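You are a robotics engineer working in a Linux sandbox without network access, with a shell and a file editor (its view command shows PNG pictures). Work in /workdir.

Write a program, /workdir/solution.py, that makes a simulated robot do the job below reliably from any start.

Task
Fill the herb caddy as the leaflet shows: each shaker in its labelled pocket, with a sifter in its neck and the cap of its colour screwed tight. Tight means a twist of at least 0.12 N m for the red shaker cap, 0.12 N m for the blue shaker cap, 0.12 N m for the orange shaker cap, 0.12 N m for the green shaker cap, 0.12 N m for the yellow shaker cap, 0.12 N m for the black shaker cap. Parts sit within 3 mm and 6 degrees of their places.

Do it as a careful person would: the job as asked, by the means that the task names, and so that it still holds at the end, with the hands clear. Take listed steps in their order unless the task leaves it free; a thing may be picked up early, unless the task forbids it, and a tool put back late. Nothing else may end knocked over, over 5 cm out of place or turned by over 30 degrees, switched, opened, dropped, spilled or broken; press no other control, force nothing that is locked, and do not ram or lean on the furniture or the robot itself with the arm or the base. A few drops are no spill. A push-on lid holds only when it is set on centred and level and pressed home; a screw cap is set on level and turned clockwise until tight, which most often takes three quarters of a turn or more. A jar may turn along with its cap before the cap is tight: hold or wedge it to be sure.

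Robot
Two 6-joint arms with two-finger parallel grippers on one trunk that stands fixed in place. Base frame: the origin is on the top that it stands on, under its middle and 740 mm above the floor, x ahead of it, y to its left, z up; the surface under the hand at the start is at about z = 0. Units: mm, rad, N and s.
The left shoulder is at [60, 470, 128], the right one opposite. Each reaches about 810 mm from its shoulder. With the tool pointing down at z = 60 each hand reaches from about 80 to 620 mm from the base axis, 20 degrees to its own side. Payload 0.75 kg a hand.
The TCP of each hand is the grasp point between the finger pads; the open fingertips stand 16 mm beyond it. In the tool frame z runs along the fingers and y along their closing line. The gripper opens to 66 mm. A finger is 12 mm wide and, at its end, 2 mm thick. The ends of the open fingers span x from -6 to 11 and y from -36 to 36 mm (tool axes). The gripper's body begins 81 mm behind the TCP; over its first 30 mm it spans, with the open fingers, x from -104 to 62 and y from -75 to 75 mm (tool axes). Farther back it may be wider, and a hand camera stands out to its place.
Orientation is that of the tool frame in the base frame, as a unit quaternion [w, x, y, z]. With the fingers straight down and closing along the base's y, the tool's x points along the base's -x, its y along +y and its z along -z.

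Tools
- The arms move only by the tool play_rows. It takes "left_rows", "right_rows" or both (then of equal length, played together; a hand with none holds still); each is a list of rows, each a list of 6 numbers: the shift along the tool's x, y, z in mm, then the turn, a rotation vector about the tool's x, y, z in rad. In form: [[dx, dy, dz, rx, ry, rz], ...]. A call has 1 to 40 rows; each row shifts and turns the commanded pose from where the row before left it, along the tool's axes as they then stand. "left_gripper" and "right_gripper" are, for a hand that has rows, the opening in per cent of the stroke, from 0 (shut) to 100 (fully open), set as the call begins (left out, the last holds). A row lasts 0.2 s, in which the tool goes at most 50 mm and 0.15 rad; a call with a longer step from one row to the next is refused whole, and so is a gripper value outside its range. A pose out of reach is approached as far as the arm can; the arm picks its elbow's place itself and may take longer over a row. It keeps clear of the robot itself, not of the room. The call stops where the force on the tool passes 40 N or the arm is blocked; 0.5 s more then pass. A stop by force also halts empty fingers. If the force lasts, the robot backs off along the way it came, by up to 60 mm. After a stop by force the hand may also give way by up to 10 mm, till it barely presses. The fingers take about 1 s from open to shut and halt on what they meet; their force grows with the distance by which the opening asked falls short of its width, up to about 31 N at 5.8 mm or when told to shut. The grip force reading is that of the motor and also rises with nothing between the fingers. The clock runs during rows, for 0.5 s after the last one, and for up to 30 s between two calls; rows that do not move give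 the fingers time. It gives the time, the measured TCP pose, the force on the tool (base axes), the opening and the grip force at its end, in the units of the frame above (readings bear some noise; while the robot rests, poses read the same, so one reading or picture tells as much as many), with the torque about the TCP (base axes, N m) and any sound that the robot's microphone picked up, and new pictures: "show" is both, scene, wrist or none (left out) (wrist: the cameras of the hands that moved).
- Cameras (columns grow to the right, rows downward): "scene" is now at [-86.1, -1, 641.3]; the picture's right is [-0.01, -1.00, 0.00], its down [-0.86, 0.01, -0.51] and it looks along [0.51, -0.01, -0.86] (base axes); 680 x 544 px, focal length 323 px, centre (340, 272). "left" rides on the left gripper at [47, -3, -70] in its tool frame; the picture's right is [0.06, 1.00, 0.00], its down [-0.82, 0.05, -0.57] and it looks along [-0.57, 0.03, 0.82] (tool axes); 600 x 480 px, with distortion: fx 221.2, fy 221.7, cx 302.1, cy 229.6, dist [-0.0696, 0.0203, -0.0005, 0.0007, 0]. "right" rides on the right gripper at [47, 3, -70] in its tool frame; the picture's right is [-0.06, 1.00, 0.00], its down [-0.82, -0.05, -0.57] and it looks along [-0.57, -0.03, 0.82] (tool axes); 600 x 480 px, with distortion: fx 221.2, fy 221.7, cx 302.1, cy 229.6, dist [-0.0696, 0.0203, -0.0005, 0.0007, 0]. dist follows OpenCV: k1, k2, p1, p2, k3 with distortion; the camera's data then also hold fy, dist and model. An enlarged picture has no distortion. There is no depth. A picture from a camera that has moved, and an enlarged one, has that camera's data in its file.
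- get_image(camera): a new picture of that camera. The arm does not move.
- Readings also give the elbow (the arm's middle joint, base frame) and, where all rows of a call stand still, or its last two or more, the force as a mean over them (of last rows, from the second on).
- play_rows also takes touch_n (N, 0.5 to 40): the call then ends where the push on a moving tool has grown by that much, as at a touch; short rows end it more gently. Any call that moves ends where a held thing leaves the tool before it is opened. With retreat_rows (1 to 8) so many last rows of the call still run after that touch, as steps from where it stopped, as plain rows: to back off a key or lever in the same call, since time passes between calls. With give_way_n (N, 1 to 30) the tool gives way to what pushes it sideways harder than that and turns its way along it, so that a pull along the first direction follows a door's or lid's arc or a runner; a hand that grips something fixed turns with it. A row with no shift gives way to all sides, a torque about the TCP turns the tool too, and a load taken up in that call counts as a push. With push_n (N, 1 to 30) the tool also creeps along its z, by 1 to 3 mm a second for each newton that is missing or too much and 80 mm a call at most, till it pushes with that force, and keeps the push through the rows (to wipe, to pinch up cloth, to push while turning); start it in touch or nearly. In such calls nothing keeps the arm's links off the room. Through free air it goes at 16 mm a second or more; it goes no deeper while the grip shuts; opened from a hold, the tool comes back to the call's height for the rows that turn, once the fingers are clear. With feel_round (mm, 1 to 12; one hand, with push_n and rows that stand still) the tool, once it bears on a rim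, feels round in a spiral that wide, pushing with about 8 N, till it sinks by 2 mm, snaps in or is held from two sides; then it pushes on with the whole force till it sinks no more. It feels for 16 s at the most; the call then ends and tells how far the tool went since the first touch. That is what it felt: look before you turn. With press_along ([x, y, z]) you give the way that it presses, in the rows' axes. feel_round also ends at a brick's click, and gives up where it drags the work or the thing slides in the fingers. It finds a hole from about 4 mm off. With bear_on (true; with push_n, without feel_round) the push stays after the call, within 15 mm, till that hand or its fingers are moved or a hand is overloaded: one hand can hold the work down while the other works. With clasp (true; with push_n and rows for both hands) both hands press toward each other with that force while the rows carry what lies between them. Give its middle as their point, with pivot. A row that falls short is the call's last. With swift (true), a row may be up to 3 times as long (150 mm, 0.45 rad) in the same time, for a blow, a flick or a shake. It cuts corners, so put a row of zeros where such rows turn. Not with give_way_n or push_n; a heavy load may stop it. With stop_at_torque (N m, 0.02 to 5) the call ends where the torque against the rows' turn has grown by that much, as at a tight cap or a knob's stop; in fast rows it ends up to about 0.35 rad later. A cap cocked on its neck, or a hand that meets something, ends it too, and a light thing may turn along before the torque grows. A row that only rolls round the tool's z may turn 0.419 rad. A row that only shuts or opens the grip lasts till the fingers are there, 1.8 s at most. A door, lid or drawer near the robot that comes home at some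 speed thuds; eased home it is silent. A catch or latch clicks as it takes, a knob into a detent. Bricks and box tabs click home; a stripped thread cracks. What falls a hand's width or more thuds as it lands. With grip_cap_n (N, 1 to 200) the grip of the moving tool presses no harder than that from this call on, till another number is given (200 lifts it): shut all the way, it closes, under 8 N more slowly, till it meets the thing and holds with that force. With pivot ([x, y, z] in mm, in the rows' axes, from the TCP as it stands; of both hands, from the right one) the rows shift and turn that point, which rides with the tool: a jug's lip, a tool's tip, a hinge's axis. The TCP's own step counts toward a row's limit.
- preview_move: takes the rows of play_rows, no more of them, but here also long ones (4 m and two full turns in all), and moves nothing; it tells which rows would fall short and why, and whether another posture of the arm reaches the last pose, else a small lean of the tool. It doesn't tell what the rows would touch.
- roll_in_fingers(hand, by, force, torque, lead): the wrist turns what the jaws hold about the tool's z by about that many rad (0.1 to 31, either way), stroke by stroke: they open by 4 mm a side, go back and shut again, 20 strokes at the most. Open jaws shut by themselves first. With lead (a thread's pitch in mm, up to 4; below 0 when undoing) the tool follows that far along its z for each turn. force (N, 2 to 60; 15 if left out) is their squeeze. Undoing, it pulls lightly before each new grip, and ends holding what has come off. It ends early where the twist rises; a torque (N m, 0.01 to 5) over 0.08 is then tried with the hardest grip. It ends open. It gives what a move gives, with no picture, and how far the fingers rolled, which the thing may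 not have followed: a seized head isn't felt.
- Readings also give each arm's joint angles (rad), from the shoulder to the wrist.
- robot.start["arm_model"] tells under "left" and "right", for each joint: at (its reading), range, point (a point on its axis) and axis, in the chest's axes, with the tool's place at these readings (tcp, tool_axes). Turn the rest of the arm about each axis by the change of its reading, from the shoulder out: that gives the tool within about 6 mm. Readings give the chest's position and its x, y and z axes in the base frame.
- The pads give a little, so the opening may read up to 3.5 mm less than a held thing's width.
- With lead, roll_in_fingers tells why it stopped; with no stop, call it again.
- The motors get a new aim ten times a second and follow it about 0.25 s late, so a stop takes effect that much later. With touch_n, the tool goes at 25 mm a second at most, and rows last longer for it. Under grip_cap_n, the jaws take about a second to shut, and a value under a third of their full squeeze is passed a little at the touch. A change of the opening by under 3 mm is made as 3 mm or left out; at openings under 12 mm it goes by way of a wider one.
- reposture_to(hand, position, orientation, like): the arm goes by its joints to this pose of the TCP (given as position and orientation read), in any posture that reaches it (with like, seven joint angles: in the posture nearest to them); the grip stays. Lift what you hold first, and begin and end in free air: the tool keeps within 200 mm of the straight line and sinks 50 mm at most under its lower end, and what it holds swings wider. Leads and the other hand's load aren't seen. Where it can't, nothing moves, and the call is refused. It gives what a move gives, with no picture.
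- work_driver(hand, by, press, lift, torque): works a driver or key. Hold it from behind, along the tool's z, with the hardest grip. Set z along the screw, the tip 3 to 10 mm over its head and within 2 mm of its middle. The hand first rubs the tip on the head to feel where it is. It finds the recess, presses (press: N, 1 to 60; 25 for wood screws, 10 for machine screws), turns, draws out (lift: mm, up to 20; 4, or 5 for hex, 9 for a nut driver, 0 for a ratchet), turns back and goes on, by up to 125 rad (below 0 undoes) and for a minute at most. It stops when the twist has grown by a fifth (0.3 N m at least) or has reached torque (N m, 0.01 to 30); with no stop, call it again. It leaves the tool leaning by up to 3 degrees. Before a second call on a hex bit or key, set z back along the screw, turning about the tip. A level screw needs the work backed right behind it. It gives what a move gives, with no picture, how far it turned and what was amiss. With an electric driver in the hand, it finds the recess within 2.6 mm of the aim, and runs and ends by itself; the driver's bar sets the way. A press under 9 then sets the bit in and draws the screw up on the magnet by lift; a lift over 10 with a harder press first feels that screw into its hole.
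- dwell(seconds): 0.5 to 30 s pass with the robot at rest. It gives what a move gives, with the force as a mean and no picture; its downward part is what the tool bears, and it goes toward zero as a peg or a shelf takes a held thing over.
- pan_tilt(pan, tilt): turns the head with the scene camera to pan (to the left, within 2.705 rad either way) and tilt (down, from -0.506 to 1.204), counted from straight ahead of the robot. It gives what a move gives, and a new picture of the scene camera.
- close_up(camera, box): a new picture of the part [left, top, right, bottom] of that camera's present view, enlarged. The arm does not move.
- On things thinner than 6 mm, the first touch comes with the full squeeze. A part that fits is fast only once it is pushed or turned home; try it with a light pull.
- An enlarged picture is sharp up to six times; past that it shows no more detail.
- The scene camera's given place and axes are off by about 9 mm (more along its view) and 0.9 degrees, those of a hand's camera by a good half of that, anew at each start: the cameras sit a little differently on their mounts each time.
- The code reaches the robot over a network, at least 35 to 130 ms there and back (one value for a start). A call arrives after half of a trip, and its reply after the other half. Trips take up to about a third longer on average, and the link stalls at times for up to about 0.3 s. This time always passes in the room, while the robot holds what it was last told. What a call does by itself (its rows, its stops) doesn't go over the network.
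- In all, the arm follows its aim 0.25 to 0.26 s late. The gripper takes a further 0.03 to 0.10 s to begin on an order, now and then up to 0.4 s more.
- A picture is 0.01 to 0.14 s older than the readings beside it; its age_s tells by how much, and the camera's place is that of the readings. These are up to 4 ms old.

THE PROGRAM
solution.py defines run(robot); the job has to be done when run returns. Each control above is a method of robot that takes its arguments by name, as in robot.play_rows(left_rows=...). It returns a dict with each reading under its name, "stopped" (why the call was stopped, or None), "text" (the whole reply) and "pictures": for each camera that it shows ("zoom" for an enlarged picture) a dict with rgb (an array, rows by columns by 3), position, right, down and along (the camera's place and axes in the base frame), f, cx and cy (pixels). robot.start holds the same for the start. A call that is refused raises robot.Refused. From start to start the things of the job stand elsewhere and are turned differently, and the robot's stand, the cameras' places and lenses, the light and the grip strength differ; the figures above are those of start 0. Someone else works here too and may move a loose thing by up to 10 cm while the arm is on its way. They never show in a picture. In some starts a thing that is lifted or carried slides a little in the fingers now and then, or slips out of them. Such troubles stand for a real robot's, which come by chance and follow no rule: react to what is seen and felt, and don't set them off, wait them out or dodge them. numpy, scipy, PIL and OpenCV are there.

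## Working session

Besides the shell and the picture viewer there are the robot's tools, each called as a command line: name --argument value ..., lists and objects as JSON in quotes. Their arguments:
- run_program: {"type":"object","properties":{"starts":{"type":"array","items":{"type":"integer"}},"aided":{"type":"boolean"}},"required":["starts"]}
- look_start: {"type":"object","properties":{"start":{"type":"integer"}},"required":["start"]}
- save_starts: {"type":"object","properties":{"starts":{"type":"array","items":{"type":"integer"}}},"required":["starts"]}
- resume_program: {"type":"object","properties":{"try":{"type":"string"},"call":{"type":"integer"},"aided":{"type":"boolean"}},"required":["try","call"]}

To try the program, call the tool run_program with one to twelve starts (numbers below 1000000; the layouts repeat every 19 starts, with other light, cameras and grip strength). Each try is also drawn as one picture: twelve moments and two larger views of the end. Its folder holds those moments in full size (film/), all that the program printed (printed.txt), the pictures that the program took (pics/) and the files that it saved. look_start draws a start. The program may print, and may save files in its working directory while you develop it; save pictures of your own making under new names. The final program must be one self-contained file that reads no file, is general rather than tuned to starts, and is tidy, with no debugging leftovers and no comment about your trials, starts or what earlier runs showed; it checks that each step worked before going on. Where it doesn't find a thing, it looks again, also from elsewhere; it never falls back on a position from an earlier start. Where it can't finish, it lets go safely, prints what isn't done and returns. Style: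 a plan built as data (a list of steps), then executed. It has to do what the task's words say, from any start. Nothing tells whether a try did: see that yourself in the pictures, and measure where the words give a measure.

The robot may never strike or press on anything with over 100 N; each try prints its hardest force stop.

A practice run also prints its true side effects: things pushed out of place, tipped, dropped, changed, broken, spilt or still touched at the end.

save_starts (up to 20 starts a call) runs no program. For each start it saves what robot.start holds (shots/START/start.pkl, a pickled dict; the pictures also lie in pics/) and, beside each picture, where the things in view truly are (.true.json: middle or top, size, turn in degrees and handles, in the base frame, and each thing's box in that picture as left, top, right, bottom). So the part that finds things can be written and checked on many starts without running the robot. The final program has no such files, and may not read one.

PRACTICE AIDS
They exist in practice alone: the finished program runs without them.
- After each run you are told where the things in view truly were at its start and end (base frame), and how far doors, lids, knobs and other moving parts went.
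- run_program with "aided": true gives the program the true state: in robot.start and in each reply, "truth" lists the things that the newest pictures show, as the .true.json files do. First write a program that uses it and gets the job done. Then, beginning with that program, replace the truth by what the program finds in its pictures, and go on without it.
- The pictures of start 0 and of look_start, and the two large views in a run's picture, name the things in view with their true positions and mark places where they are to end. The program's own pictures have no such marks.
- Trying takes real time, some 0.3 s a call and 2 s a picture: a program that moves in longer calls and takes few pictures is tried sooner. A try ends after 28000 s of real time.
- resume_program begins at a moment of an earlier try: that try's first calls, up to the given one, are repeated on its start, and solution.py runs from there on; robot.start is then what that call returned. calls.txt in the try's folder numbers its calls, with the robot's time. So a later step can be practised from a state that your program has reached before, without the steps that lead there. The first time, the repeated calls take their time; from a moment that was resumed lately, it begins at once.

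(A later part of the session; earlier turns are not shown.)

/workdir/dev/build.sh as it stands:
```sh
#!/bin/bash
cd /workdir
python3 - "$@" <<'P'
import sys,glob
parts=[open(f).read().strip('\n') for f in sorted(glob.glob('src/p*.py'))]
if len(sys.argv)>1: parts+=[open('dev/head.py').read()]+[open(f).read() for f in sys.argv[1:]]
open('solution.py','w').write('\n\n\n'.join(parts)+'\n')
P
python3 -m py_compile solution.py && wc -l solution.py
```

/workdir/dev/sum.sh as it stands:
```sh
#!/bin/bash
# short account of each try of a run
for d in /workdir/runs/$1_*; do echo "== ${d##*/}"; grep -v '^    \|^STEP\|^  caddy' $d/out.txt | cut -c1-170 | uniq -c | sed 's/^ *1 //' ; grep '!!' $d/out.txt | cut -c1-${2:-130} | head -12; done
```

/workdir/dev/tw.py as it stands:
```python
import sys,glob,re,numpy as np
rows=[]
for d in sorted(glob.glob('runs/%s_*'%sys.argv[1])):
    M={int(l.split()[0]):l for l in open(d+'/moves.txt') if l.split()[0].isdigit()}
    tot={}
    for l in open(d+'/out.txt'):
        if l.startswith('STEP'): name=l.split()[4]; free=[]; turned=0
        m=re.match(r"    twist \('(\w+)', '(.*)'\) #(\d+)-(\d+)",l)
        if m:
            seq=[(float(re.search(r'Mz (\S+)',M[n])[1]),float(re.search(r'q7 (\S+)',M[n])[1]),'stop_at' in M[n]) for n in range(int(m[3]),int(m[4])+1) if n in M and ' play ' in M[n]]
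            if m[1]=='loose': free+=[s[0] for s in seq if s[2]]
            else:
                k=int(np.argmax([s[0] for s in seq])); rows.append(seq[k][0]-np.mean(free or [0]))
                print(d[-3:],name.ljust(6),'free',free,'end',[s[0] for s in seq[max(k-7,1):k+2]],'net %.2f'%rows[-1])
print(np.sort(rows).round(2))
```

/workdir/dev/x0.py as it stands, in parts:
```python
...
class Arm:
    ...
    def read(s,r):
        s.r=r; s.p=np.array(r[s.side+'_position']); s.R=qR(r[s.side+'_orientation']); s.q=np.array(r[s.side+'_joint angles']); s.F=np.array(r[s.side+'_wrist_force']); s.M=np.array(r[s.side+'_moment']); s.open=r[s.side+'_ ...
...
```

```bash
cd /workdir; dev/sum.sh 054; python3 dev/tw.py 054 | tail -6; grep -il crack runs/054_*/moves.txt; sed -n '/STEP 4/,/STEP 6/p' runs/054_start162/out.txt | cut -c1-170 | head -40; grep -n "best_slide\|seek_caddy" runs/054_start162/out.txt
```

```text
== 054_start159
DONE call 841 t 1304.5 real 2487
== 054_start160
screw the red cap tight: the part has gone from under the hand
DONE call 772 t 1214.3 real 2393
== 054_start161
stand the black shaker in its pocket: the part has gone from under the hand
DONE call 835 t 1336.8 real 2503
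== 054_start162
stand the orange shaker in its pocket: the caddy was not where it had been
DONE call 846 t 1285.6 real 2538
== 054_start163
screw the blue cap tight: the part has gone from under the hand
DONE call 846 t 1332.3 real 2491
== 054_start164
screw the orange cap tight: the part has gone from under the hand
DONE call 899 t 1349.0 real 2479
    !! 210 stopped in row 3 (left hand): it sank and bears again, or is held from two sides; the commanded pose is now the measure
== 054_start165
screw the black cap tight: the cap does not sit in its place
DONE call 922 t 1416.4 real 2657
== 054_start166
DONE call 841 t 1346.6 real 2642
166 black  free [0.05, 0.04] end [0.22, 0.24, 0.28, 0.27, 0.21, 0.24, 0.28, 0.4, 0.0] net 0.36
166 yellow free [0.0, 0.08] end [0.23, 0.21, 0.27, 0.23, 0.23, 0.24, 0.31, 0.57, -0.04] net 0.53
[0.3  0.3  0.32 0.32 0.32 0.33 0.33 0.34 0.34 0.34 0.35 0.36 0.36 0.36
 0.37 0.38 0.38 0.38 0.38 0.39 0.39 0.39 0.4  0.42 0.42 0.42 0.42 0.42
 0.42 0.43 0.44 0.44 0.44 0.44 0.45 0.45 0.45 0.45 0.46 0.46 0.46 0.48
 0.5  0.5  0.53 0.53 0.54 0.58]
STEP 4 stand the orange shaker in its pocket call 58 t 98.1 real 113
    best_slide (array([-9., -9.,  0.]), np.float64(560.7861207338382), np.float64(548.3662357398756)) #58-58
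    check_caddy [-0.2 -0.4 -0.2 -0. ] #60-61
    seek_caddy [243.9  75.7   0.2] y-6.3 t0.0 #63-66
stand the orange shaker in its pocket: the caddy was not where it had been
    gather ([('cap', 'black')], [('cap', 'black', '[ 325.2 -306.7   14.1]', 0), ('cap', 'black', '[228.5   0.9  40.4]', 83), ('cap', 'black', '[ 325.  -306.4   14.5]', 0)
    survey ([('cap', 'black')], []) #72-78
      see cap black w20 [-0.3 -0.4  2.  -0.  -0.   4. ] s1.00 n92 #81
    examine ('[ 324.9 -307.    16.2]', 'slant 0') #80-81
    search [] #78-81
      see shaker orange w20 [-0.1 -0.1  2.6 -0.1 -0.1  0.3] s0.82 n90 #84
    examine ('[ 398.3 -303.5   41.6]', 'slant 0') #83-84
      see shaker orange w8 [ 0.1 -0.   0.6 -0.1 -0.1  0.4] s0.85 n94 #86
    pick ('right', 'shaker', 'orange', '[ 398.4 -303.6    1.9] y10.5 t0.1', 41.2) #81-89
      see shaker orange w8 [ 0.3  0.8 -1.   0.3 -0.1 -0.2] s0.91 n69 #92
    check_held [ 1.8 -0.3 57.9] y90.2 t0.4 p0 #91-92
    touch_down ('[150.9 -73.2  37.2]', 'slant 1', 'pitch 0', '[ 0.9  1.6  0.5  0.5 -0.1  0.3]') #92-94
    set_down [151.  -72.9   0. ] y0.3 t0.0 #89-97
      see shaker orange w20 [-1.5  2.4  0.5 -0.1 -0.2  0.1] s0.86 n94 #102
    examine ('[149.4 -70.5  37.5]', 'slant 0') #101-102
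      see shaker orange w8 [ 0.2 -0.2 -0.5 -0.1 -0.   0. ] s0.87 n95 #104
    pick ('left', 'shaker', 'orange', '[151.  -72.9   0. ] y0.3 t0.0', 41.2) #97-108
    check_caddy [ 0.5 -0.3 -0.  -0. ] #110-111
      see shaker orange w8 [-0.4  0.1 -1.2  0.1  0.4 -0.3] s0.86 n65 #112
    check_held [ 3.4  0.1 57.9] y-89.7 t0.5 p-0 #111-112
    dip ('8.5', '[-0.   0.4 -7.7]', [-3.5, 4.0, -0.4]) #115-116
    dip ('5.9', '[-0.1 -0.2 -2.7]', [-1.7, 0.4, 8.6]) #117-118
    lower (True, '[ 0.6 -0.5  0.3 -0.2 -0.1]', 'r458') #112-118
      see shaker orange w10 [-0.2 -0.7 -0.3 -0.  -0.   0.8] s0.86 n94 #123
    confirm [-0.1 -0.7 -0.3] y90.7 t0.0 #121-123
STEP 5 stand the red shaker in its pocket call 123 t 216.5 real 289
      see shaker red w20 [ 0.8 -0.4  1.  -0.1 -0.1  0.4] s0.86 n95 #128
    examine ('[ 391.5 -159.5   41.6]', 'slant 0') #127-128
      see shaker red w8 [ 0.3  0.   0.8  0.1 -0.2  0.3] s0.93 n101 #130
    pick ('right', 'shaker', 'red', '[ 390.8 -159.1    3.5] y87.3 t0.1', 41.2) #123-133
      see shaker red w8 [ 0.1  0.8  0.5 -0.1  0.1 -0.4] s0.85 n66 #136
    check_held [ 1.8 -0.1 58.3] y0.4 t0.1 p0 #135-136
    touch_down ('[149.7 -75.1  37.1]', 'slant 0', 'pitch 0', '[-0.4 -0.2  0.4  0.2 -0.1  0.2]') #136-138
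    set_down [149.8 -75.    0. ] y90.2 t0.0 #133-141
      see shaker red w20 [-1.4  2.3 -0.  -0.1 -0.1 -0.1] s0.90 n98 #146
8:    best_slide (array([-9., -9.,  0.]), np.float64(560.7861207338382), np.float64(548.3662357398756)) #58-58
10:    seek_caddy [243.9  75.7   0.2] y-6.3 t0.0 #63-66
```

```bash
cd /workdir && dev/build.sh && wc -l solution.py && python3 -c "import ast;ast.parse(open('solution.py').read());print('ok')" && grep -n -i -E "truth|debug|pickle|open\(|imwrite|\.save|trial|start [0-9]|earlier run|TODO" solution.py; grep -n "print(" solution.py
```

```text
2179 solution.py
2179 solution.py
ok
2168:            print(f"{step.words}: {trouble}")
2177:            print("Not done: " + "; ".join(step.words for step in PLAN[number:-1]))
2179:    print("The caddy is filled.")
```

run_program --starts '[300,301,302,303,304,305,306,307,308,309,310,311]' --aided false

```text
start 300: the program ran to its end; ended at 1394 s after 909 calls; force stops 0; side effects: none; picture: runs/055_start300/film.png
truly, at the start (base frame, mm): bamboo herb caddy middle [375.0, 2.0, 17.0], turned -90.0 degrees; garlic shaker middle [429.0, 354.0, 41.0], turned -91.0 degrees; white sifter middle [283.0, 344.0, 11.0], turned -86.0 degrees; oregano shaker middle [433.0, 282.0, 41.0], turned -82.0 degrees; white sifter middle [288.0, 272.0, 11.0], turned -86.0 degrees; salt shaker middle [438.0, 210.0, 41.0], turned -78.0 degrees; white sifter middle [292.0, 201.0, 11.0], turned -86.0 degrees; chilli shaker middle [455.0, -230.0, 41.0], turned -94.0 degrees; white sifter middle [309.0, -232.0, 11.0], turned -89.0 degrees; pepper shaker middle [455.0, -302.0, 41.0], turned -85.0 degrees; white sifter middle [157.0, -315.0, 7.0], turned 150.0 degrees; seasoning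 shaker middle [456.0, -374.0, 41.0], turned -81.0 degrees; white sifter middle [285.0, -403.0, 11.0], turned -117.0 degrees; red shaker cap middle [356.0, 349.0, 15.0], turned -86.0 degrees; blue shaker cap middle [360.0, 277.0, 15.0], turned -86.0 degrees; orange shaker cap middle [365.0, 205.0, 15.0], turned -86.0 degrees
truly, at the end (base frame, mm): bamboo herb caddy middle [349.0, -26.0, 17.0], turned -92.0 degrees; garlic shaker middle [320.0, 50.0, 49.0], turned 88.0 degrees; oregano shaker middle [401.0, 49.0, 49.0], turned 88.0 degrees; salt shaker middle [315.0, -102.0, 49.0], turned -2.0 degrees; chilli shaker middle [400.0, -28.0, 49.0], turned -92.0 degrees; pepper shaker middle [318.0, -26.0, 49.0], turned -92.0 degrees; seasoning shaker middle [397.0, -104.0, 49.0], turned 177.0 degrees; red shaker cap middle [400.0, -28.0, 86.0], turned -137.0 degrees; blue shaker cap middle [315.0, -102.0, 86.0], turned -160.0 degrees; orange shaker cap middle [397.0, -104.0, 86.0], turned -170.0 degrees; green shaker cap middle [401.0, 49.0, 86.0], turned -37.0 degrees; yellow shaker cap middle [320.0, 50.0, 86.0], turned -61.0 degrees; black shaker cap middle [318.0, -26.0, 86.0], turned -84.0 degrees; letter r block middle [344.0, 505.0, 13.0], turned -176.0 degrees; letter p block middle [282.0, 533.0, 13.0], turned -98.0 degrees; second steel tray middle [381.0, -304.0, 6.0], turned -89.0 degrees
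stand the black shaker in its pocket: the part has slipped from the fingers
The caddy is filled.

start 301: the program ran to its end; ended at 1532 s after 946 calls; force stops 0; side effects: none; picture: runs/055_start301/film.png
truly, at the start (base frame, mm): bamboo herb caddy middle [385.0, 29.0, 17.0], turned -101.0 degrees; garlic shaker middle [452.0, 396.0, 41.0], turned -98.0 degrees; white sifter middle [306.0, 403.0, 11.0], turned -93.0 degrees; oregano shaker middle [448.0, 324.0, 41.0], turned -89.0 degrees; white sifter middle [302.0, 331.0, 11.0], turned -93.0 degrees; salt shaker middle [445.0, 252.0, 41.0], turned -85.0 degrees; white sifter middle [299.0, 260.0, 11.0], turned -93.0 degrees; chilli shaker middle [453.0, -169.0, 41.0], turned -95.0 degrees; white sifter middle [307.0, -169.0, 11.0], turned -90.0 degrees; pepper shaker middle [453.0, -241.0, 41.0], turned -86.0 degrees; white sifter middle [199.0, -240.0, 7.0], turned -3.0 degrees; seasoning shaker middle [453.0, -313.0, 41.0], turned -82.0 degrees; white sifter middle [93.0, -243.0, 7.0], turned 10.0 degrees; red shaker cap middle [379.0, 400.0, 15.0], turned -93.0 degrees; blue shaker cap middle [375.0, 328.0, 15.0], turned -93.0 degrees; orange shaker cap middle [372.0, 256.0, 15.0], turned -93.0 degrees
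truly, at the end (base frame, mm): bamboo herb caddy middle [358.0, 55.0, 17.0], turned -100.0 degrees; garlic shaker middle [340.0, 135.0, 49.0], turned 80.0 degrees; oregano shaker middle [421.0, 121.0, 49.0], turned 79.0 degrees; salt shaker middle [313.0, -13.0, 49.0], turned -100.0 degrees; chilli shaker middle [407.0, 46.0, 49.0], turned -100.0 degrees; pepper shaker middle [326.0, 61.0, 49.0], turned 170.0 degrees; seasoning shaker middle [394.0, -28.0, 49.0], turned 80.0 degrees; red shaker cap middle [407.0, 46.0, 86.0], turned -161.0 degrees; blue shaker cap middle [313.0, -13.0, 86.0], turned -160.0 degrees; orange shaker cap middle [394.0, -28.0, 86.0], turned -143.0 degrees; green shaker cap middle [421.0, 121.0, 86.0], turned -45.0 degrees; yellow shaker cap middle [340.0, 135.0, 86.0], turned -59.0 degrees; black shaker cap middle [326.0, 61.0, 86.0], turned -64.0 degrees; first steel tray middle [374.0, 328.0, 6.0], turned -93.0 degrees; letter r block middle [344.0, 555.0, 13.0], turned -176.0 degrees; letter p block middle [282.0, 583.0, 13.0], turned -98.0 degrees
stand the orange shaker in its pocket: the part has slipped from the fingers
stand the orange shaker in its pocket: the shaker does not sit well in the fingers
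screw the blue cap tight: the part has gone from under the hand
The caddy is filled.

start 302: the program ran to its end; ended at 1475 s after 920 calls; force stops 0; side effects: none; picture: runs/055_start302/film.png
truly, at the start (base frame, mm): bamboo herb caddy middle [373.0, -39.0, 17.0], turned -88.0 degrees; garlic shaker middle [424.0, 329.0, 41.0], turned -89.0 degrees; white sifter middle [279.0, 315.0, 11.0], turned -84.0 degrees; oregano shaker middle [431.0, 258.0, 41.0], turned -80.0 degrees; white sifter middle [286.0, 243.0, 11.0], turned -84.0 degrees; salt shaker middle [438.0, 186.0, 41.0], turned -76.0 degrees; white sifter middle [293.0, 172.0, 11.0], turned -84.0 degrees; chilli shaker middle [444.0, -228.0, 41.0], turned -95.0 degrees; white sifter middle [298.0, -228.0, 11.0], turned -90.0 degrees; pepper shaker middle [444.0, -300.0, 41.0], turned -86.0 degrees; white sifter middle [221.0, -300.0, 7.0], turned -123.0 degrees; seasoning shaker middle [444.0, -372.0, 41.0], turned -82.0 degrees; white sifter middle [93.0, -280.0, 7.0], turned -75.0 degrees; red shaker cap middle [351.0, 322.0, 15.0], turned -84.0 degrees; blue shaker cap middle [358.0, 251.0, 15.0], turned -84.0 degrees; orange shaker cap middle [365.0, 179.0, 15.0], turned -84.0 degrees
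truly, at the end (base frame, mm): bamboo herb caddy middle [340.0, -33.0, 17.0], turned -88.0 degrees; garlic shaker middle [305.0, 42.0, 49.0], turned 91.0 degrees; oregano shaker middle [388.0, 44.0, 49.0], turned 91.0 degrees; salt shaker middle [310.0, -110.0, 49.0], turned 2.0 degrees; chilli shaker middle [390.0, -32.0, 49.0], turned -89.0 degrees; pepper shaker middle [308.0, -34.0, 49.0], turned -88.0 degrees; seasoning shaker middle [392.0, -108.0, 49.0], turned -179.0 degrees; red shaker cap middle [390.0, -32.0, 86.0], turned -51.0 degrees; blue shaker cap middle [310.0, -110.0, 86.0], turned -118.0 degrees; orange shaker cap middle [392.0, -108.0, 86.0], turned 144.0 degrees; green shaker cap middle [388.0, 44.0, 86.0], turned -39.0 degrees; yellow shaker cap middle [305.0, 42.0, 86.0], turned 15.0 degrees; black shaker cap middle [308.0, -34.0, 86.0], turned -82.0 degrees; letter r block middle [344.0, 505.0, 13.0], turned -176.0 degrees; second steel tray middle [370.0, -300.0, 6.0], turned -90.0 degrees; letter p block middle [282.0, 533.0, 13.0], turned -98.0 degrees
put a sifter in the orange shaker: the part has gone from under the hand
The caddy is filled.

start 303: the program ran to its end; ended at 1320 s after 863 calls; force stops 0; side effects: none; picture: runs/055_start303/film.png
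truly, at the start (base frame, mm): bamboo herb caddy middle [291.0, 53.0, 17.0], turned -177.0 degrees; garlic shaker middle [400.0, 363.0, 41.0], turned -95.0 degrees; white sifter middle [254.0, 362.0, 11.0], turned -90.0 degrees; oregano shaker middle [400.0, 291.0, 41.0], turned -86.0 degrees; white sifter middle [254.0, 290.0, 11.0], turned -90.0 degrees; salt shaker middle [400.0, 219.0, 41.0], turned -82.0 degrees; white sifter middle [254.0, 218.0, 11.0], turned -90.0 degrees; chilli shaker middle [394.0, -178.0, 41.0], turned -95.0 degrees; white sifter middle [248.0, -178.0, 11.0], turned -90.0 degrees; pepper shaker middle [394.0, -250.0, 41.0], turned -86.0 degrees; white sifter middle [155.0, -257.0, 7.0], turned -126.0 degrees; seasoning shaker middle [394.0, -322.0, 41.0], turned -82.0 degrees; white sifter middle [217.0, -308.0, 11.0], turned 16.0 degrees; red shaker cap middle [327.0, 362.0, 15.0], turned -90.0 degrees; blue shaker cap middle [327.0, 290.0, 15.0], turned -90.0 degrees; orange shaker cap middle [327.0, 218.0, 15.0], turned -90.0 degrees
truly, at the end (base frame, mm): bamboo herb caddy middle [287.0, 62.0, 17.0], turned -178.0 degrees; garlic shaker middle [361.0, 97.0, 49.0], turned 0.0 degrees; oregano shaker middle [364.0, 15.0, 49.0], turned 1.0 degrees; salt shaker middle [211.0, 91.0, 49.0], turned 93.0 degrees; chilli shaker middle [289.0, 12.0, 49.0], turned -178.0 degrees; pepper shaker middle [286.0, 94.0, 49.0], turned 4.0 degrees; seasoning shaker middle [213.0, 9.0, 49.0], turned 2.0 degrees; red shaker cap middle [289.0, 12.0, 86.0], turned -136.0 degrees; blue shaker cap middle [211.0, 91.0, 86.0], turned -151.0 degrees; orange shaker cap middle [213.0, 9.0, 86.0], turned -153.0 degrees; green shaker cap middle [364.0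, 15.0, 86.0], turned -34.0 degrees; yellow shaker cap middle [361.0, 97.0, 86.0], turned -23.0 degrees; black shaker cap middle [286.0, 94.0, 86.0], turned -43.0 degrees; first steel tray middle [326.0, 290.0, 6.0], turned -90.0 degrees; letter r block middle [294.0, 555.0, 13.0], turned -176.0 degrees; second steel tray middle [320.0, -250.0, 6.0], turned -90.0 degrees
screw the black cap tight: the part has gone from under the hand
The caddy is filled.

start 304: the program ran to its end; ended at 1201 s after 800 calls; force stops 0; side effects: none; picture: runs/055_start304/film.png
truly, at the start (base frame, mm): bamboo herb caddy middle [306.0, 25.0, 17.0], turned 20.0 degrees; garlic shaker middle [407.0, 371.0, 41.0], turned -95.0 degrees; white sifter middle [261.0, 371.0, 11.0], turned -90.0 degrees; oregano shaker middle [407.0, 299.0, 41.0], turned -86.0 degrees; white sifter middle [261.0, 299.0, 11.0], turned -90.0 degrees; salt shaker middle [407.0, 227.0, 41.0], turned -82.0 degrees; white sifter middle [261.0, 227.0, 11.0], turned -90.0 degrees; chilli shaker middle [394.0, -178.0, 41.0], turned -95.0 degrees; white sifter middle [248.0, -178.0, 11.0], turned -90.0 degrees; pepper shaker middle [394.0, -250.0, 41.0], turned -86.0 degrees; white sifter middle [172.0, -294.0, 7.0], turned 154.0 degrees; seasoning shaker middle [394.0, -322.0, 41.0], turned -82.0 degrees; white sifter middle [248.0, -322.0, 11.0], turned -90.0 degrees; red shaker cap middle [334.0, 371.0, 15.0], turned -90.0 degrees; blue shaker cap middle [334.0, 299.0, 15.0], turned -90.0 degrees; orange shaker cap middle [334.0, 227.0, 15.0], turned -90.0 degrees
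truly, at the end (base frame, mm): bamboo herb caddy middle [306.0, 25.0, 17.0], turned 19.0 degrees; garlic shaker middle [246.0, -30.0, 49.0], turned 108.0 degrees; oregano shaker middle [219.0, 47.0, 49.0], turned -161.0 degrees; salt shaker middle [389.0, 21.0, 49.0], turned -71.0 degrees; chilli shaker middle [290.0, 72.0, 49.0], turned 18.0 degrees; pepper shaker middle [317.0, -6.0, 49.0], turned -71.0 degrees; white sifter middle [317.0, -6.0, 87.0], turned 105.0 degrees; seasoning shaker middle [361.0, 97.0, 49.0], turned 19.0 degrees; red shaker cap middle [290.0, 72.0, 86.0], turned -122.0 degrees; blue shaker cap middle [389.0, 21.0, 86.0], turned -147.0 degrees; orange shaker cap middle [361.0, 97.0, 86.0], turned -122.0 degrees; green shaker cap middle [219.0, 47.0, 86.0], turned -69.0 degrees; yellow shaker cap middle [246.0, -30.0, 86.0], turned -88.0 degrees; black shaker cap middle [317.0, -6.0, 86.0], turned -89.0 degrees; first steel tray middle [333.0, 299.0, 6.0], turned -90.0 degrees; letter r block middle [294.0, 555.0, 13.0], turned -176.0 degrees
screw the green cap tight: the part is not where it was
The caddy is filled.

start 305: the program ran to its end; ended at 1426 s after 909 calls; force stops 0; side effects: none; picture: runs/055_start305/film.png
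truly, at the start (base frame, mm): bamboo herb caddy middle [362.0, 15.0, 17.0], turned -90.0 degrees; garlic shaker middle [400.0, 389.0, 41.0], turned -94.0 degrees; white sifter middle [254.0, 387.0, 11.0], turned -89.0 degrees; oregano shaker middle [400.0, 317.0, 41.0], turned -85.0 degrees; white sifter middle [254.0, 315.0, 11.0], turned -89.0 degrees; salt shaker middle [401.0, 245.0, 41.0], turned -81.0 degrees; white sifter middle [255.0, 243.0, 11.0], turned -89.0 degrees; chilli shaker middle [394.0, -178.0, 41.0], turned -95.0 degrees; white sifter middle [248.0, -178.0, 11.0], turned -90.0 degrees; pepper shaker middle [394.0, -250.0, 41.0], turned -86.0 degrees; white sifter middle [263.0, -292.0, 11.0], turned -21.0 degrees; seasoning shaker middle [394.0, -322.0, 41.0], turned -82.0 degrees; white sifter middle [172.0, -279.0, 7.0], turned -27.0 degrees; red shaker cap middle [327.0, 388.0, 15.0], turned -89.0 degrees; blue shaker cap middle [327.0, 316.0, 15.0], turned -89.0 degrees; orange shaker cap middle [328.0, 244.0, 15.0], turned -89.0 degrees
truly, at the end (base frame, mm): bamboo herb caddy middle [345.0, 34.0, 17.0], turned -89.0 degrees; garlic shaker middle [312.0, 109.0, 49.0], turned 1.0 degrees; oregano shaker middle [393.0, 110.0, 49.0], turned 91.0 degrees; salt shaker middle [314.0, -43.0, 49.0], turned 1.0 degrees; chilli shaker middle [395.0, 35.0, 49.0], turned -89.0 degrees; pepper shaker middle [313.0, 33.0, 49.0], turned 0.0 degrees; seasoning shaker middle [396.0, -41.0, 49.0], turned -180.0 degrees; red shaker cap middle [395.0, 35.0, 86.0], turned -89.0 degrees; blue shaker cap middle [314.0, -43.0, 86.0], turned 148.0 degrees; orange shaker cap middle [396.0, -41.0, 86.0], turned 171.0 degrees; green shaker cap middle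 [393.0, 110.0, 86.0], turned -21.0 degrees; yellow shaker cap middle [312.0, 109.0, 86.0], turned -46.0 degrees; black shaker cap middle [313.0, 33.0, 86.0], turned -54.0 degrees; first steel tray middle [326.0, 316.0, 6.0], turned -89.0 degrees; letter r block middle [294.0, 555.0, 13.0], turned -176.0 degrees; second steel tray middle [320.0, -250.0, 6.0], turned -90.0 degrees
The caddy is filled.

start 306: the program ran to its end; ended at 1324 s after 818 calls; force stops 0; side effects: none; picture: runs/055_start306/film.png
truly, at the start (base frame, mm): bamboo herb caddy middle [331.0, -21.0, 17.0], turned 95.0 degrees; garlic shaker middle [394.0, 333.0, 41.0], turned -91.0 degrees; white sifter middle [248.0, 324.0, 11.0], turned -86.0 degrees; oregano shaker middle [398.0, 262.0, 41.0], turned -82.0 degrees; white sifter middle [252.0, 253.0, 11.0], turned -86.0 degrees; salt shaker middle [403.0, 190.0, 41.0], turned -78.0 degrees; white sifter middle [257.0, 181.0, 11.0], turned -86.0 degrees; chilli shaker middle [400.0, -230.0, 41.0], turned -96.0 degrees; white sifter middle [254.0, -229.0, 11.0], turned -91.0 degrees; pepper shaker middle [400.0, -302.0, 41.0], turned -87.0 degrees; white sifter middle [109.0, -336.0, 7.0], turned -40.0 degrees; seasoning shaker middle [399.0, -374.0, 41.0], turned -83.0 degrees; white sifter middle [179.0, -395.0, 7.0], turned -80.0 degrees; red shaker cap middle [321.0, 329.0, 15.0], turned -86.0 degrees; blue shaker cap middle [325.0, 257.0, 15.0], turned -86.0 degrees; orange shaker cap middle [330.0, 185.0, 15.0], turned -86.0 degrees
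truly, at the end (base frame, mm): bamboo herb caddy middle [331.0, -21.0, 17.0], turned 95.0 degrees; garlic shaker middle [369.0, -94.0, 49.0], turned 4.0 degrees; white sifter middle [369.0, -95.0, 87.0], turned 116.0 degrees; oregano shaker middle [288.0, -100.0, 49.0], turned 95.0 degrees; salt shaker middle [356.0, 57.0, 49.0], turned 5.0 degrees; chilli shaker middle [281.0, -25.0, 49.0], turned -85.0 degrees; pepper shaker middle [362.0, -18.0, 49.0], turned -86.0 degrees; seasoning shaker middle [274.0, 51.0, 49.0], turned 95.0 degrees; white sifter middle [362.0, -18.0, 87.0], turned -61.0 degrees; red shaker cap middle [281.0, -25.0, 86.0], turned -109.0 degrees; blue shaker cap middle [356.0, 57.0, 86.0], turned -162.0 degrees; orange shaker cap middle [274.0, 51.0, 86.0], turned -133.0 degrees; green shaker cap middle [288.0, -100.0, 86.0], turned -83.0 degrees; yellow shaker cap middle [369.0, -94.0, 86.0], turned -79.0 degrees; black shaker cap middle [362.0, -18.0, 86.0], turned -97.0 degrees; letter r block middle [294.0, 505.0, 13.0], turned -176.0 degrees
The caddy is filled.

start 307: the program ran to its end; ended at 1270 s after 815 calls; force stops 0; side effects: none; picture: runs/055_start307/film.png
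truly, at the start (base frame, mm): bamboo herb caddy middle [359.0, -83.0, 17.0], turned 158.0 degrees; garlic shaker middle [456.0, 301.0, 41.0], turned -95.0 degrees; white sifter middle [310.0, 302.0, 11.0], turned -90.0 degrees; oregano shaker middle [456.0, 229.0, 41.0], turned -86.0 degrees; white sifter middle [310.0, 230.0, 11.0], turned -90.0 degrees; salt shaker middle [455.0, 157.0, 41.0], turned -82.0 degrees; white sifter middle [309.0, 158.0, 11.0], turned -90.0 degrees; chilli shaker middle [456.0, -284.0, 41.0], turned -97.0 degrees; white sifter middle [310.0, -280.0, 11.0], turned -92.0 degrees; pepper shaker middle [454.0, -356.0, 41.0], turned -88.0 degrees; white sifter middle [308.0, -352.0, 11.0], turned -92.0 degrees; seasoning shaker middle [452.0, -427.0, 41.0], turned -84.0 degrees; white sifter middle [210.0, -376.0, 7.0], turned -145.0 degrees; red shaker cap middle [383.0, 302.0, 15.0], turned -90.0 degrees; blue shaker cap middle [383.0, 230.0, 15.0], turned -90.0 degrees; orange shaker cap middle [382.0, 158.0, 15.0], turned -90.0 degrees
truly, at the end (base frame, mm): bamboo herb caddy middle [359.0, -82.0, 17.0], turned 158.0 degrees; garlic shaker middle [442.0, -81.0, 49.0], turned 158.0 degrees; white sifter middle [442.0, -80.0, 87.0], turned -131.0 degrees; oregano shaker middle [411.0, -157.0, 49.0], turned 158.0 degrees; white sifter middle [371.0, -52.0, 87.0], turned -135.0 degrees; salt shaker middle [300.0, -24.0, 49.0], turned 159.0 degrees; chilli shaker middle [340.0, -129.0, 49.0], turned 158.0 degrees; pepper shaker middle [371.0, -52.0, 49.0], turned 158.0 degrees; seasoning shaker middle [270.0, -101.0, 49.0], turned -22.0 degrees; red shaker cap middle [340.0, -129.0, 86.0], turned -135.0 degrees; blue shaker cap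 middle [300.0, -24.0, 86.0], turned -139.0 degrees; orange shaker cap middle [270.0, -101.0, 86.0], turned -132.0 degrees; green shaker cap middle [411.0, -157.0, 86.0], turned -110.0 degrees; yellow shaker cap middle [442.0, -81.0, 86.0], turned -85.0 degrees; black shaker cap middle [371.0, -52.0, 86.0], turned -89.0 degrees; letter r block middle [344.0, 455.0, 13.0], turned -176.0 degrees
screw the red cap tight: the part has gone from under the hand
The caddy is filled.

start 308: the program ran to its end; ended at 1287 s after 842 calls; force stops 0; side effects: none; picture: runs/055_start308/film.png
truly, at the start (base frame, mm): bamboo herb caddy middle [327.0, 12.0, 17.0], turned -93.0 degrees; garlic shaker middle [380.0, 395.0, 41.0], turned -89.0 degrees; white sifter middle [234.0, 379.0, 11.0], turned -84.0 degrees; oregano shaker middle [388.0, 323.0, 41.0], turned -80.0 degrees; white sifter middle [242.0, 307.0, 11.0], turned -84.0 degrees; salt shaker middle [396.0, 252.0, 41.0], turned -76.0 degrees; white sifter middle [250.0, 235.0, 11.0], turned -84.0 degrees; chilli shaker middle [402.0, -183.0, 41.0], turned -95.0 degrees; white sifter middle [256.0, -183.0, 11.0], turned -90.0 degrees; pepper shaker middle [401.0, -255.0, 41.0], turned -86.0 degrees; white sifter middle [243.0, -354.0, 11.0], turned 24.0 degrees; seasoning shaker middle [401.0, -327.0, 41.0], turned -82.0 degrees; white sifter middle [89.0, -263.0, 7.0], turned 50.0 degrees; red shaker cap middle [307.0, 387.0, 15.0], turned -84.0 degrees; blue shaker cap middle [315.0, 315.0, 15.0], turned -84.0 degrees; orange shaker cap middle [323.0, 244.0, 15.0], turned -84.0 degrees
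truly, at the end (base frame, mm): bamboo herb caddy middle [327.0, 12.0, 17.0], turned -93.0 degrees; garlic shaker middle [298.0, 89.0, 49.0], turned -3.0 degrees; oregano shaker middle [380.0, 85.0, 49.0], turned 87.0 degrees; salt shaker middle [291.0, -63.0, 49.0], turned -2.0 degrees; chilli shaker middle [377.0, 9.0, 49.0], turned -93.0 degrees; pepper shaker middle [294.0, 13.0, 49.0], turned -5.0 degrees; seasoning shaker middle [373.0, -67.0, 49.0], turned 177.0 degrees; red shaker cap middle [377.0, 9.0, 86.0], turned -128.0 degrees; blue shaker cap middle [291.0, -63.0, 86.0], turned 36.0 degrees; orange shaker cap middle [373.0, -67.0, 86.0], turned 139.0 degrees; green shaker cap middle [380.0, 85.0, 86.0], turned 21.0 degrees; yellow shaker cap middle [298.0, 89.0, 86.0], turned -56.0 degrees; black shaker cap middle [294.0, 13.0, 86.0], turned -94.0 degrees; first steel tray middle [314.0, 315.0, 6.0], turned -84.0 degrees; letter r block middle [294.0, 555.0, 13.0], turned -176.0 degrees; second steel tray middle [327.0, -255.0, 6.0], turned -90.0 degrees
The caddy is filled.

start 309: the program ran to its end; ended at 1312 s after 822 calls; force stops 0; side effects: none; picture: runs/055_start309/film.png
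truly, at the start (base frame, mm): bamboo herb caddy middle [301.0, 33.0, 17.0], turned -64.0 degrees; garlic shaker middle [394.0, 394.0, 41.0], turned -94.0 degrees; white sifter middle [248.0, 391.0, 11.0], turned -89.0 degrees; oregano shaker middle [396.0, 322.0, 41.0], turned -85.0 degrees; white sifter middle [250.0, 319.0, 11.0], turned -89.0 degrees; salt shaker middle [397.0, 250.0, 41.0], turned -81.0 degrees; white sifter middle [251.0, 247.0, 11.0], turned -89.0 degrees; chilli shaker middle [394.0, -178.0, 41.0], turned -95.0 degrees; white sifter middle [248.0, -178.0, 11.0], turned -90.0 degrees; pepper shaker middle [394.0, -250.0, 41.0], turned -86.0 degrees; white sifter middle [180.0, -339.0, 9.0], turned -90.0 degrees; seasoning shaker middle [394.0, -322.0, 41.0], turned -82.0 degrees; white sifter middle [254.0, -285.0, 11.0], turned 100.0 degrees; red shaker cap middle [321.0, 392.0, 15.0], turned -89.0 degrees; blue shaker cap middle [323.0, 320.0, 15.0], turned -89.0 degrees; orange shaker cap middle [324.0, 248.0, 15.0], turned -89.0 degrees
truly, at the end (base frame, mm): bamboo herb caddy middle [273.0, 44.0, 17.0], turned -64.0 degrees; garlic shaker middle [211.0, 100.0, 49.0], turned -154.0 degrees; oregano shaker middle [286.0, 134.0, 49.0], turned -64.0 degrees; salt shaker middle [277.0, -38.0, 49.0], turned -154.0 degrees; chilli shaker middle [318.0, 65.0, 49.0], turned -64.0 degrees; pepper shaker middle [244.0, 30.0, 49.0], turned -64.0 degrees; seasoning shaker middle [351.0, -3.0, 49.0], turned -155.0 degrees; red shaker cap middle [318.0, 65.0, 86.0], turned -108.0 degrees; blue shaker cap middle [277.0, -38.0, 86.0], turned -176.0 degrees; orange shaker cap middle [351.0, -3.0, 86.0], turned -132.0 degrees; green shaker cap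 middle [286.0, 134.0, 86.0], turned -75.0 degrees; yellow shaker cap middle [211.0, 100.0, 86.0], turned -94.0 degrees; black shaker cap middle [244.0, 30.0, 86.0], turned -115.0 degrees; first steel tray middle [322.0, 320.0, 6.0], turned -89.0 degrees; letter r block middle [294.0, 555.0, 13.0], turned -176.0 degrees; second steel tray middle [318.0, -252.0, 6.0], turned -90.0 degrees
stand the orange shaker in its pocket: the caddy was not where it had been
The caddy is filled.

start 310: the program crashed; ended at 371 s after 201 calls; force stops 0; side effects: hs chilli is still touched; picture: runs/055_start310/film.png
truly, at the start (base frame, mm): bamboo herb caddy middle [352.0, -29.0, 17.0], turned 178.0 degrees; garlic shaker middle [431.0, 326.0, 41.0], turned -92.0 degrees; white sifter middle [285.0, 317.0, 11.0], turned -87.0 degrees; oregano shaker middle [435.0, 254.0, 41.0], turned -83.0 degrees; white sifter middle [289.0, 245.0, 11.0], turned -87.0 degrees; salt shaker middle [439.0, 182.0, 41.0], turned -79.0 degrees; white sifter middle [294.0, 173.0, 11.0], turned -87.0 degrees; chilli shaker middle [449.0, -226.0, 41.0], turned -93.0 degrees; white sifter middle [303.0, -231.0, 11.0], turned -88.0 degrees; pepper shaker middle [452.0, -298.0, 41.0], turned -84.0 degrees; white sifter middle [306.0, -303.0, 11.0], turned -88.0 degrees; seasoning shaker middle [454.0, -370.0, 41.0], turned -80.0 degrees; white sifter middle [288.0, -362.0, 11.0], turned 40.0 degrees; red shaker cap middle [358.0, 321.0, 15.0], turned -87.0 degrees; blue shaker cap middle [362.0, 250.0, 15.0], turned -87.0 degrees; orange shaker cap middle [366.0, 178.0, 15.0], turned -87.0 degrees
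truly, at the end (base frame, mm): bamboo herb caddy middle [303.0, 50.0, 17.0], turned 177.0 degrees; garlic shaker middle [434.0, 332.0, 41.0], turned -95.0 degrees; white sifter middle [288.0, 331.0, 11.0], turned -90.0 degrees; oregano shaker middle [434.0, 260.0, 41.0], turned -86.0 degrees; white sifter middle [288.0, 259.0, 11.0], turned -90.0 degrees; salt shaker middle [434.0, 188.0, 41.0], turned -82.0 degrees; white sifter middle [288.0, 187.0, 11.0], turned -90.0 degrees; chilli shaker middle [296.0, -393.0, 182.0], turned -164.0 degrees; white sifter middle [249.0, -169.0, 14.0], turned -49.0 degrees; pepper shaker middle [417.0, -274.0, 41.0], turned -87.0 degrees; white sifter middle [239.0, -249.0, 11.0], turned -36.0 degrees; seasoning shaker middle [224.0, 4.0, 49.0], turned 177.0 degrees; white sifter middle [250.0, -330.0, 11.0], turned 37.0 degrees; red shaker cap middle [361.0, 331.0, 15.0], turned -90.0 degrees; blue shaker cap middle [361.0, 259.0, 15.0], turned -90.0 degrees; orange shaker cap middle [361.0, 187.0, 15.0], turned -90.0 degrees
stand the orange shaker in its pocket: the caddy was not where it had been
stand the orange shaker in its pocket: no shaker is to be found
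stand the red shaker in its pocket: the caddy was not where it had been
Traceback (most recent call last):
  File "solution.py", line 2175, in run
    if not carry_out(job, step):
           ~~~~~~~~~^^^^^^^^^^^
  File "solution.py", line 2165, in carry_out
    step.action(job, *step.arguments)
    ~~~~~~~~~~~^^^^^^^^^^^^^^^^^^^^^^
  File "solution.py", line 2056, in put_in
    arm = self.fetch(kind, colour)
  File "solution.py", line 1928, in fetch
    self.draw_caddy_near()
    ~~~~~~~~~~~~~~~~~~~~^^
  File "solution.py", line 1894, in draw_caddy_near
    shift = self.best_slide(pockets)
  File "solution.py", line 1887, in best_slide
    return min((shift for shift in shifts if np.linalg.norm(self.slid + shift) <= LONGEST_SLIDE), key=cost)
ValueError: min() iterable argument is empty

start 311: the program ran to its end; ended at 1389 s after 859 calls; force stops 0; side effects: none; picture: runs/055_start311/film.png
truly, at the start (base frame, mm): bamboo herb caddy middle [303.0, 30.0, 17.0], turned 170.0 degrees; garlic shaker middle [387.0, 385.0, 41.0], turned -90.0 degrees; white sifter middle [242.0, 373.0, 11.0], turned -85.0 degrees; oregano shaker middle [393.0, 313.0, 41.0], turned -81.0 degrees; white sifter middle [248.0, 301.0, 11.0], turned -85.0 degrees; salt shaker middle [399.0, 241.0, 41.0], turned -77.0 degrees; white sifter middle [254.0, 229.0, 11.0], turned -85.0 degrees; chilli shaker middle [394.0, -178.0, 41.0], turned -95.0 degrees; white sifter middle [248.0, -178.0, 11.0], turned -90.0 degrees; pepper shaker middle [394.0, -250.0, 41.0], turned -86.0 degrees; white sifter middle [175.0, -257.0, 7.0], turned 8.0 degrees; seasoning shaker middle [394.0, -322.0, 41.0], turned -82.0 degrees; white sifter middle [221.0, -324.0, 11.0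], turned -134.0 degrees; red shaker cap middle [314.0, 379.0, 15.0], turned -85.0 degrees; blue shaker cap middle [320.0, 307.0, 15.0], turned -85.0 degrees; orange shaker cap middle [326.0, 235.0, 15.0], turned -85.0 degrees
truly, at the end (base frame, mm): bamboo herb caddy middle [303.0, 30.0, 17.0], turned 170.0 degrees; garlic shaker middle [383.0, 48.0, 49.0], turned -100.0 degrees; oregano shaker middle [369.0, -32.0, 49.0], turned 170.0 degrees; salt shaker middle [234.0, 75.0, 49.0], turned 79.0 degrees; chilli shaker middle [294.0, -20.0, 49.0], turned 170.0 degrees; pepper shaker middle [308.0, 62.0, 49.0], turned -10.0 degrees; seasoning shaker middle [219.0, -6.0, 49.0], turned -10.0 degrees; red shaker cap middle [294.0, -20.0, 86.0], turned -100.0 degrees; blue shaker cap middle [234.0, 75.0, 86.0], turned 173.0 degrees; orange shaker cap middle [219.0, -6.0, 86.0], turned 177.0 degrees; green shaker cap middle [369.0, -32.0, 86.0], turned -74.0 degrees; yellow shaker cap middle [383.0, 48.0, 86.0], turned -53.0 degrees; black shaker cap middle [308.0, 62.0, 86.0], turned -67.0 degrees; first steel tray middle [319.0, 307.0, 6.0], turned -85.0 degrees; letter r block middle [294.0, 555.0, 13.0], turned -176.0 degrees; second steel tray middle [320.0, -250.0, 6.0], turned -90.0 degrees
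The caddy is filled.
```

```bash
cd /workdir && cat runs/055_start310/printed.txt && ls runs/055_start310 runs/055_start310/film && ls runs/055_start310/pics | wc -l && cut -c1-220 runs/055_start310/calls.txt | head -220
```

```text
stand the orange shaker in its pocket: the caddy was not where it had been
stand the orange shaker in its pocket: no shaker is to be found
stand the red shaker in its pocket: the caddy was not where it had been
Traceback (most recent call last):
  File "solution.py", line 2175, in run
    if not carry_out(job, step):
           ~~~~~~~~~^^^^^^^^^^^
  File "solution.py", line 2165, in carry_out
    step.action(job, *step.arguments)
    ~~~~~~~~~~~^^^^^^^^^^^^^^^^^^^^^^
  File "solution.py", line 2056, in put_in
    arm = self.fetch(kind, colour)
  File "solution.py", line 1928, in fetch
    self.draw_caddy_near()
    ~~~~~~~~~~~~~~~~~~~~^^
  File "solution.py", line 1894, in draw_caddy_near
    shift = self.best_slide(pockets)
  File "solution.py", line 1887, in best_slide
    return min((shift for shift in shifts if np.linalg.norm(self.slid + shift) <= LONGEST_SLIDE), key=cost)
ValueError: min() iterable argument is empty
runs/055_start310:
calls.txt
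film
film.png
pics
printed.txt
solution.py

runs/055_start310/film:
00_0s.png
01_20s.png
02_49s.png
03_70s.png
04_88s.png
05_116s.png
06_142s.png
07_194s.png
08_226s.png
09_276s.png
10_343s.png
11_371s.png
122
1 0.9 s reposture_to
2 5.0 s play_rows
3 5.8 s reposture_to
4 7.4 s play_rows
5 7.5 s get_image
6 7.7 s close_up
7 8.3 s close_up
8 8.5 s close_up
9 19.9 s reposture_to
10 23.6 s play_rows
11 23.7 s get_image
12 24.8 s reposture_to
13 27.5 s play_rows
14 27.6 s get_image
15 28.8 s reposture_to
16 31.6 s play_rows
17 31.8 s get_image
18 33.0 s reposture_to
19 35.8 s play_rows
20 35.9 s get_image
21 37.1 s reposture_to
22 42.5 s play_rows
23 42.7 s get_image
24 43.9 s reposture_to
25 47.3 s play_rows
26 47.4 s get_image
27 48.7 s reposture_to
28 51.4 s play_rows
29 51.5 s get_image
30 52.7 s reposture_to
31 55.7 s play_rows
32 55.8 s get_image
33 57.1 s reposture_to
34 64.1 s play_rows
35 65.0 s reposture_to
36 69.0 s play_rows
37 69.1 s get_image
38 70.3 s reposture_to
39 73.1 s play_rows
40 73.2 s get_image
41 74.4 s reposture_to
42 77.3 s play_rows
43 77.4 s get_image
44 78.6 s reposture_to
45 81.3 s play_rows
46 81.4 s get_image
47 82.7 s reposture_to
48 87.9 s play_rows
49 88.0 s get_image
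50 89.2 s reposture_to
51 92.4 s play_rows
52 92.5 s get_image
53 93.7 s reposture_to
54 96.3 s play_rows
55 96.5 s get_image
56 97.6 s reposture_to
57 100.5 s play_rows
58 100.6 s get_image
59 101.8 s reposture_to
60 109.1 s play_rows
61 109.9 s reposture_to
62 114.1 s play_rows
63 114.2 s get_image
64 115.7 s play_rows
65 115.8 s get_image
66 117.5 s play_rows
67 119.5 s play_rows
68 122.5 s play_rows
69 123.5 s play_rows
70 124.6 s play_rows
71 126.6 s play_rows
72 126.7 s get_image
73 127.6 s reposture_to
74 134.7 s play_rows
75 134.8 s close_up
76 135.9 s play_rows
77 136.0 s close_up
78 137.2 s play_rows
79 139.1 s play_rows
80 140.1 s play_rows
81 141.8 s play_rows
82 143.0 s play_rows
83 144.4 s reposture_to
84 150.7 s play_rows
85 150.8 s get_image
86 151.7 s reposture_to
87 157.1 s play_rows
88 157.2 s get_image
89 158.5 s play_rows
90 159.5 s play_rows
91 160.3 s play_rows
92 161.3 s play_rows
93 162.2 s reposture_to
94 165.2 s play_rows
95 165.3 s get_image
96 165.5 s close_up
97 165.9 s close_up
98 166.1 s close_up
99 194.4 s reposture_to
100 198.9 s play_rows
101 199.0 s get_image
102 200.5 s play_rows
103 200.6 s get_image
104 202.3 s play_rows
105 204.1 s play_rows
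106 207.5 s play_rows
107 209.5 s play_rows
108 210.6 s play_rows
109 211.6 s play_rows
110 213.6 s play_rows
111 213.7 s get_image
112 214.8 s play_rows
113 215.8 s play_rows
114 216.8 s play_rows
115 217.9 s play_rows
116 218.7 s play_rows
117 219.7 s play_rows
118 220.5 s reposture_to
119 225.8 s play_rows
120 225.9 s get_image
121 226.0 s close_up
122 226.5 s close_up
123 226.7 s close_up
124 245.2 s reposture_to
125 249.2 s play_rows
126 249.3 s close_up
127 255.5 s play_rows
128 255.6 s close_up
129 262.1 s play_rows
130 262.2 s close_up
131 264.1 s play_rows
132 265.8 s play_rows
133 267.0 s play_rows
134 268.6 s reposture_to
135 276.3 s play_rows
136 276.5 s close_up
137 278.7 s play_rows
138 279.9 s play_rows
139 281.3 s play_rows
140 282.3 s play_rows
141 283.9 s play_rows
142 287.3 s play_rows
143 288.3 s play_rows
144 289.4 s play_rows
145 290.9 s play_rows
146 292.1 s play_rows
147 292.2 s close_up
148 296.7 s play_rows
149 298.0 s play_rows
150 299.6 s play_rows
151 300.6 s play_rows
152 301.7 s play_rows
153 303.5 s play_rows
154 304.3 s reposture_to
155 308.4 s play_rows
156 308.5 s close_up
157 309.9 s play_rows
158 310.1 s close_up
159 312.0 s play_rows
160 313.7 s play_rows
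161 314.9 s play_rows
162 315.8 s reposture_to
163 322.3 s play_rows
164 322.4 s get_image
165 322.6 s close_up
166 324.1 s play_rows
167 325.4 s play_rows
168 327.0 s play_rows
169 328.2 s play_rows
170 329.2 s play_rows
171 330.2 s play_rows
172 331.7 s play_rows
173 331.8 s get_image
174 332.0 s close_up
175 333.0 s reposture_to
176 336.6 s play_rows
177 336.7 s close_up
178 337.8 s play_rows
179 337.9 s close_up
180 339.9 s play_rows
181 341.6 s play_rows
182 342.8 s play_rows
183 343.7 s reposture_to
184 350.1 s play_rows
185 350.2 s get_image
186 351.1 s reposture_to
187 355.3 s play_rows
188 355.5 s get_image
189 356.5 s reposture_to
190 360.5 s play_rows
191 360.6 s get_image
192 361.8 s play_rows
193 362.9 s play_rows
194 363.7 s play_rows
195 364.7 s play_rows
196 365.5 s reposture_to
197 370.7 s play_rows
198 370.8 s get_image
199 371.0 s close_up
200 371.2 s close_up
201 371.3 s close_up
```

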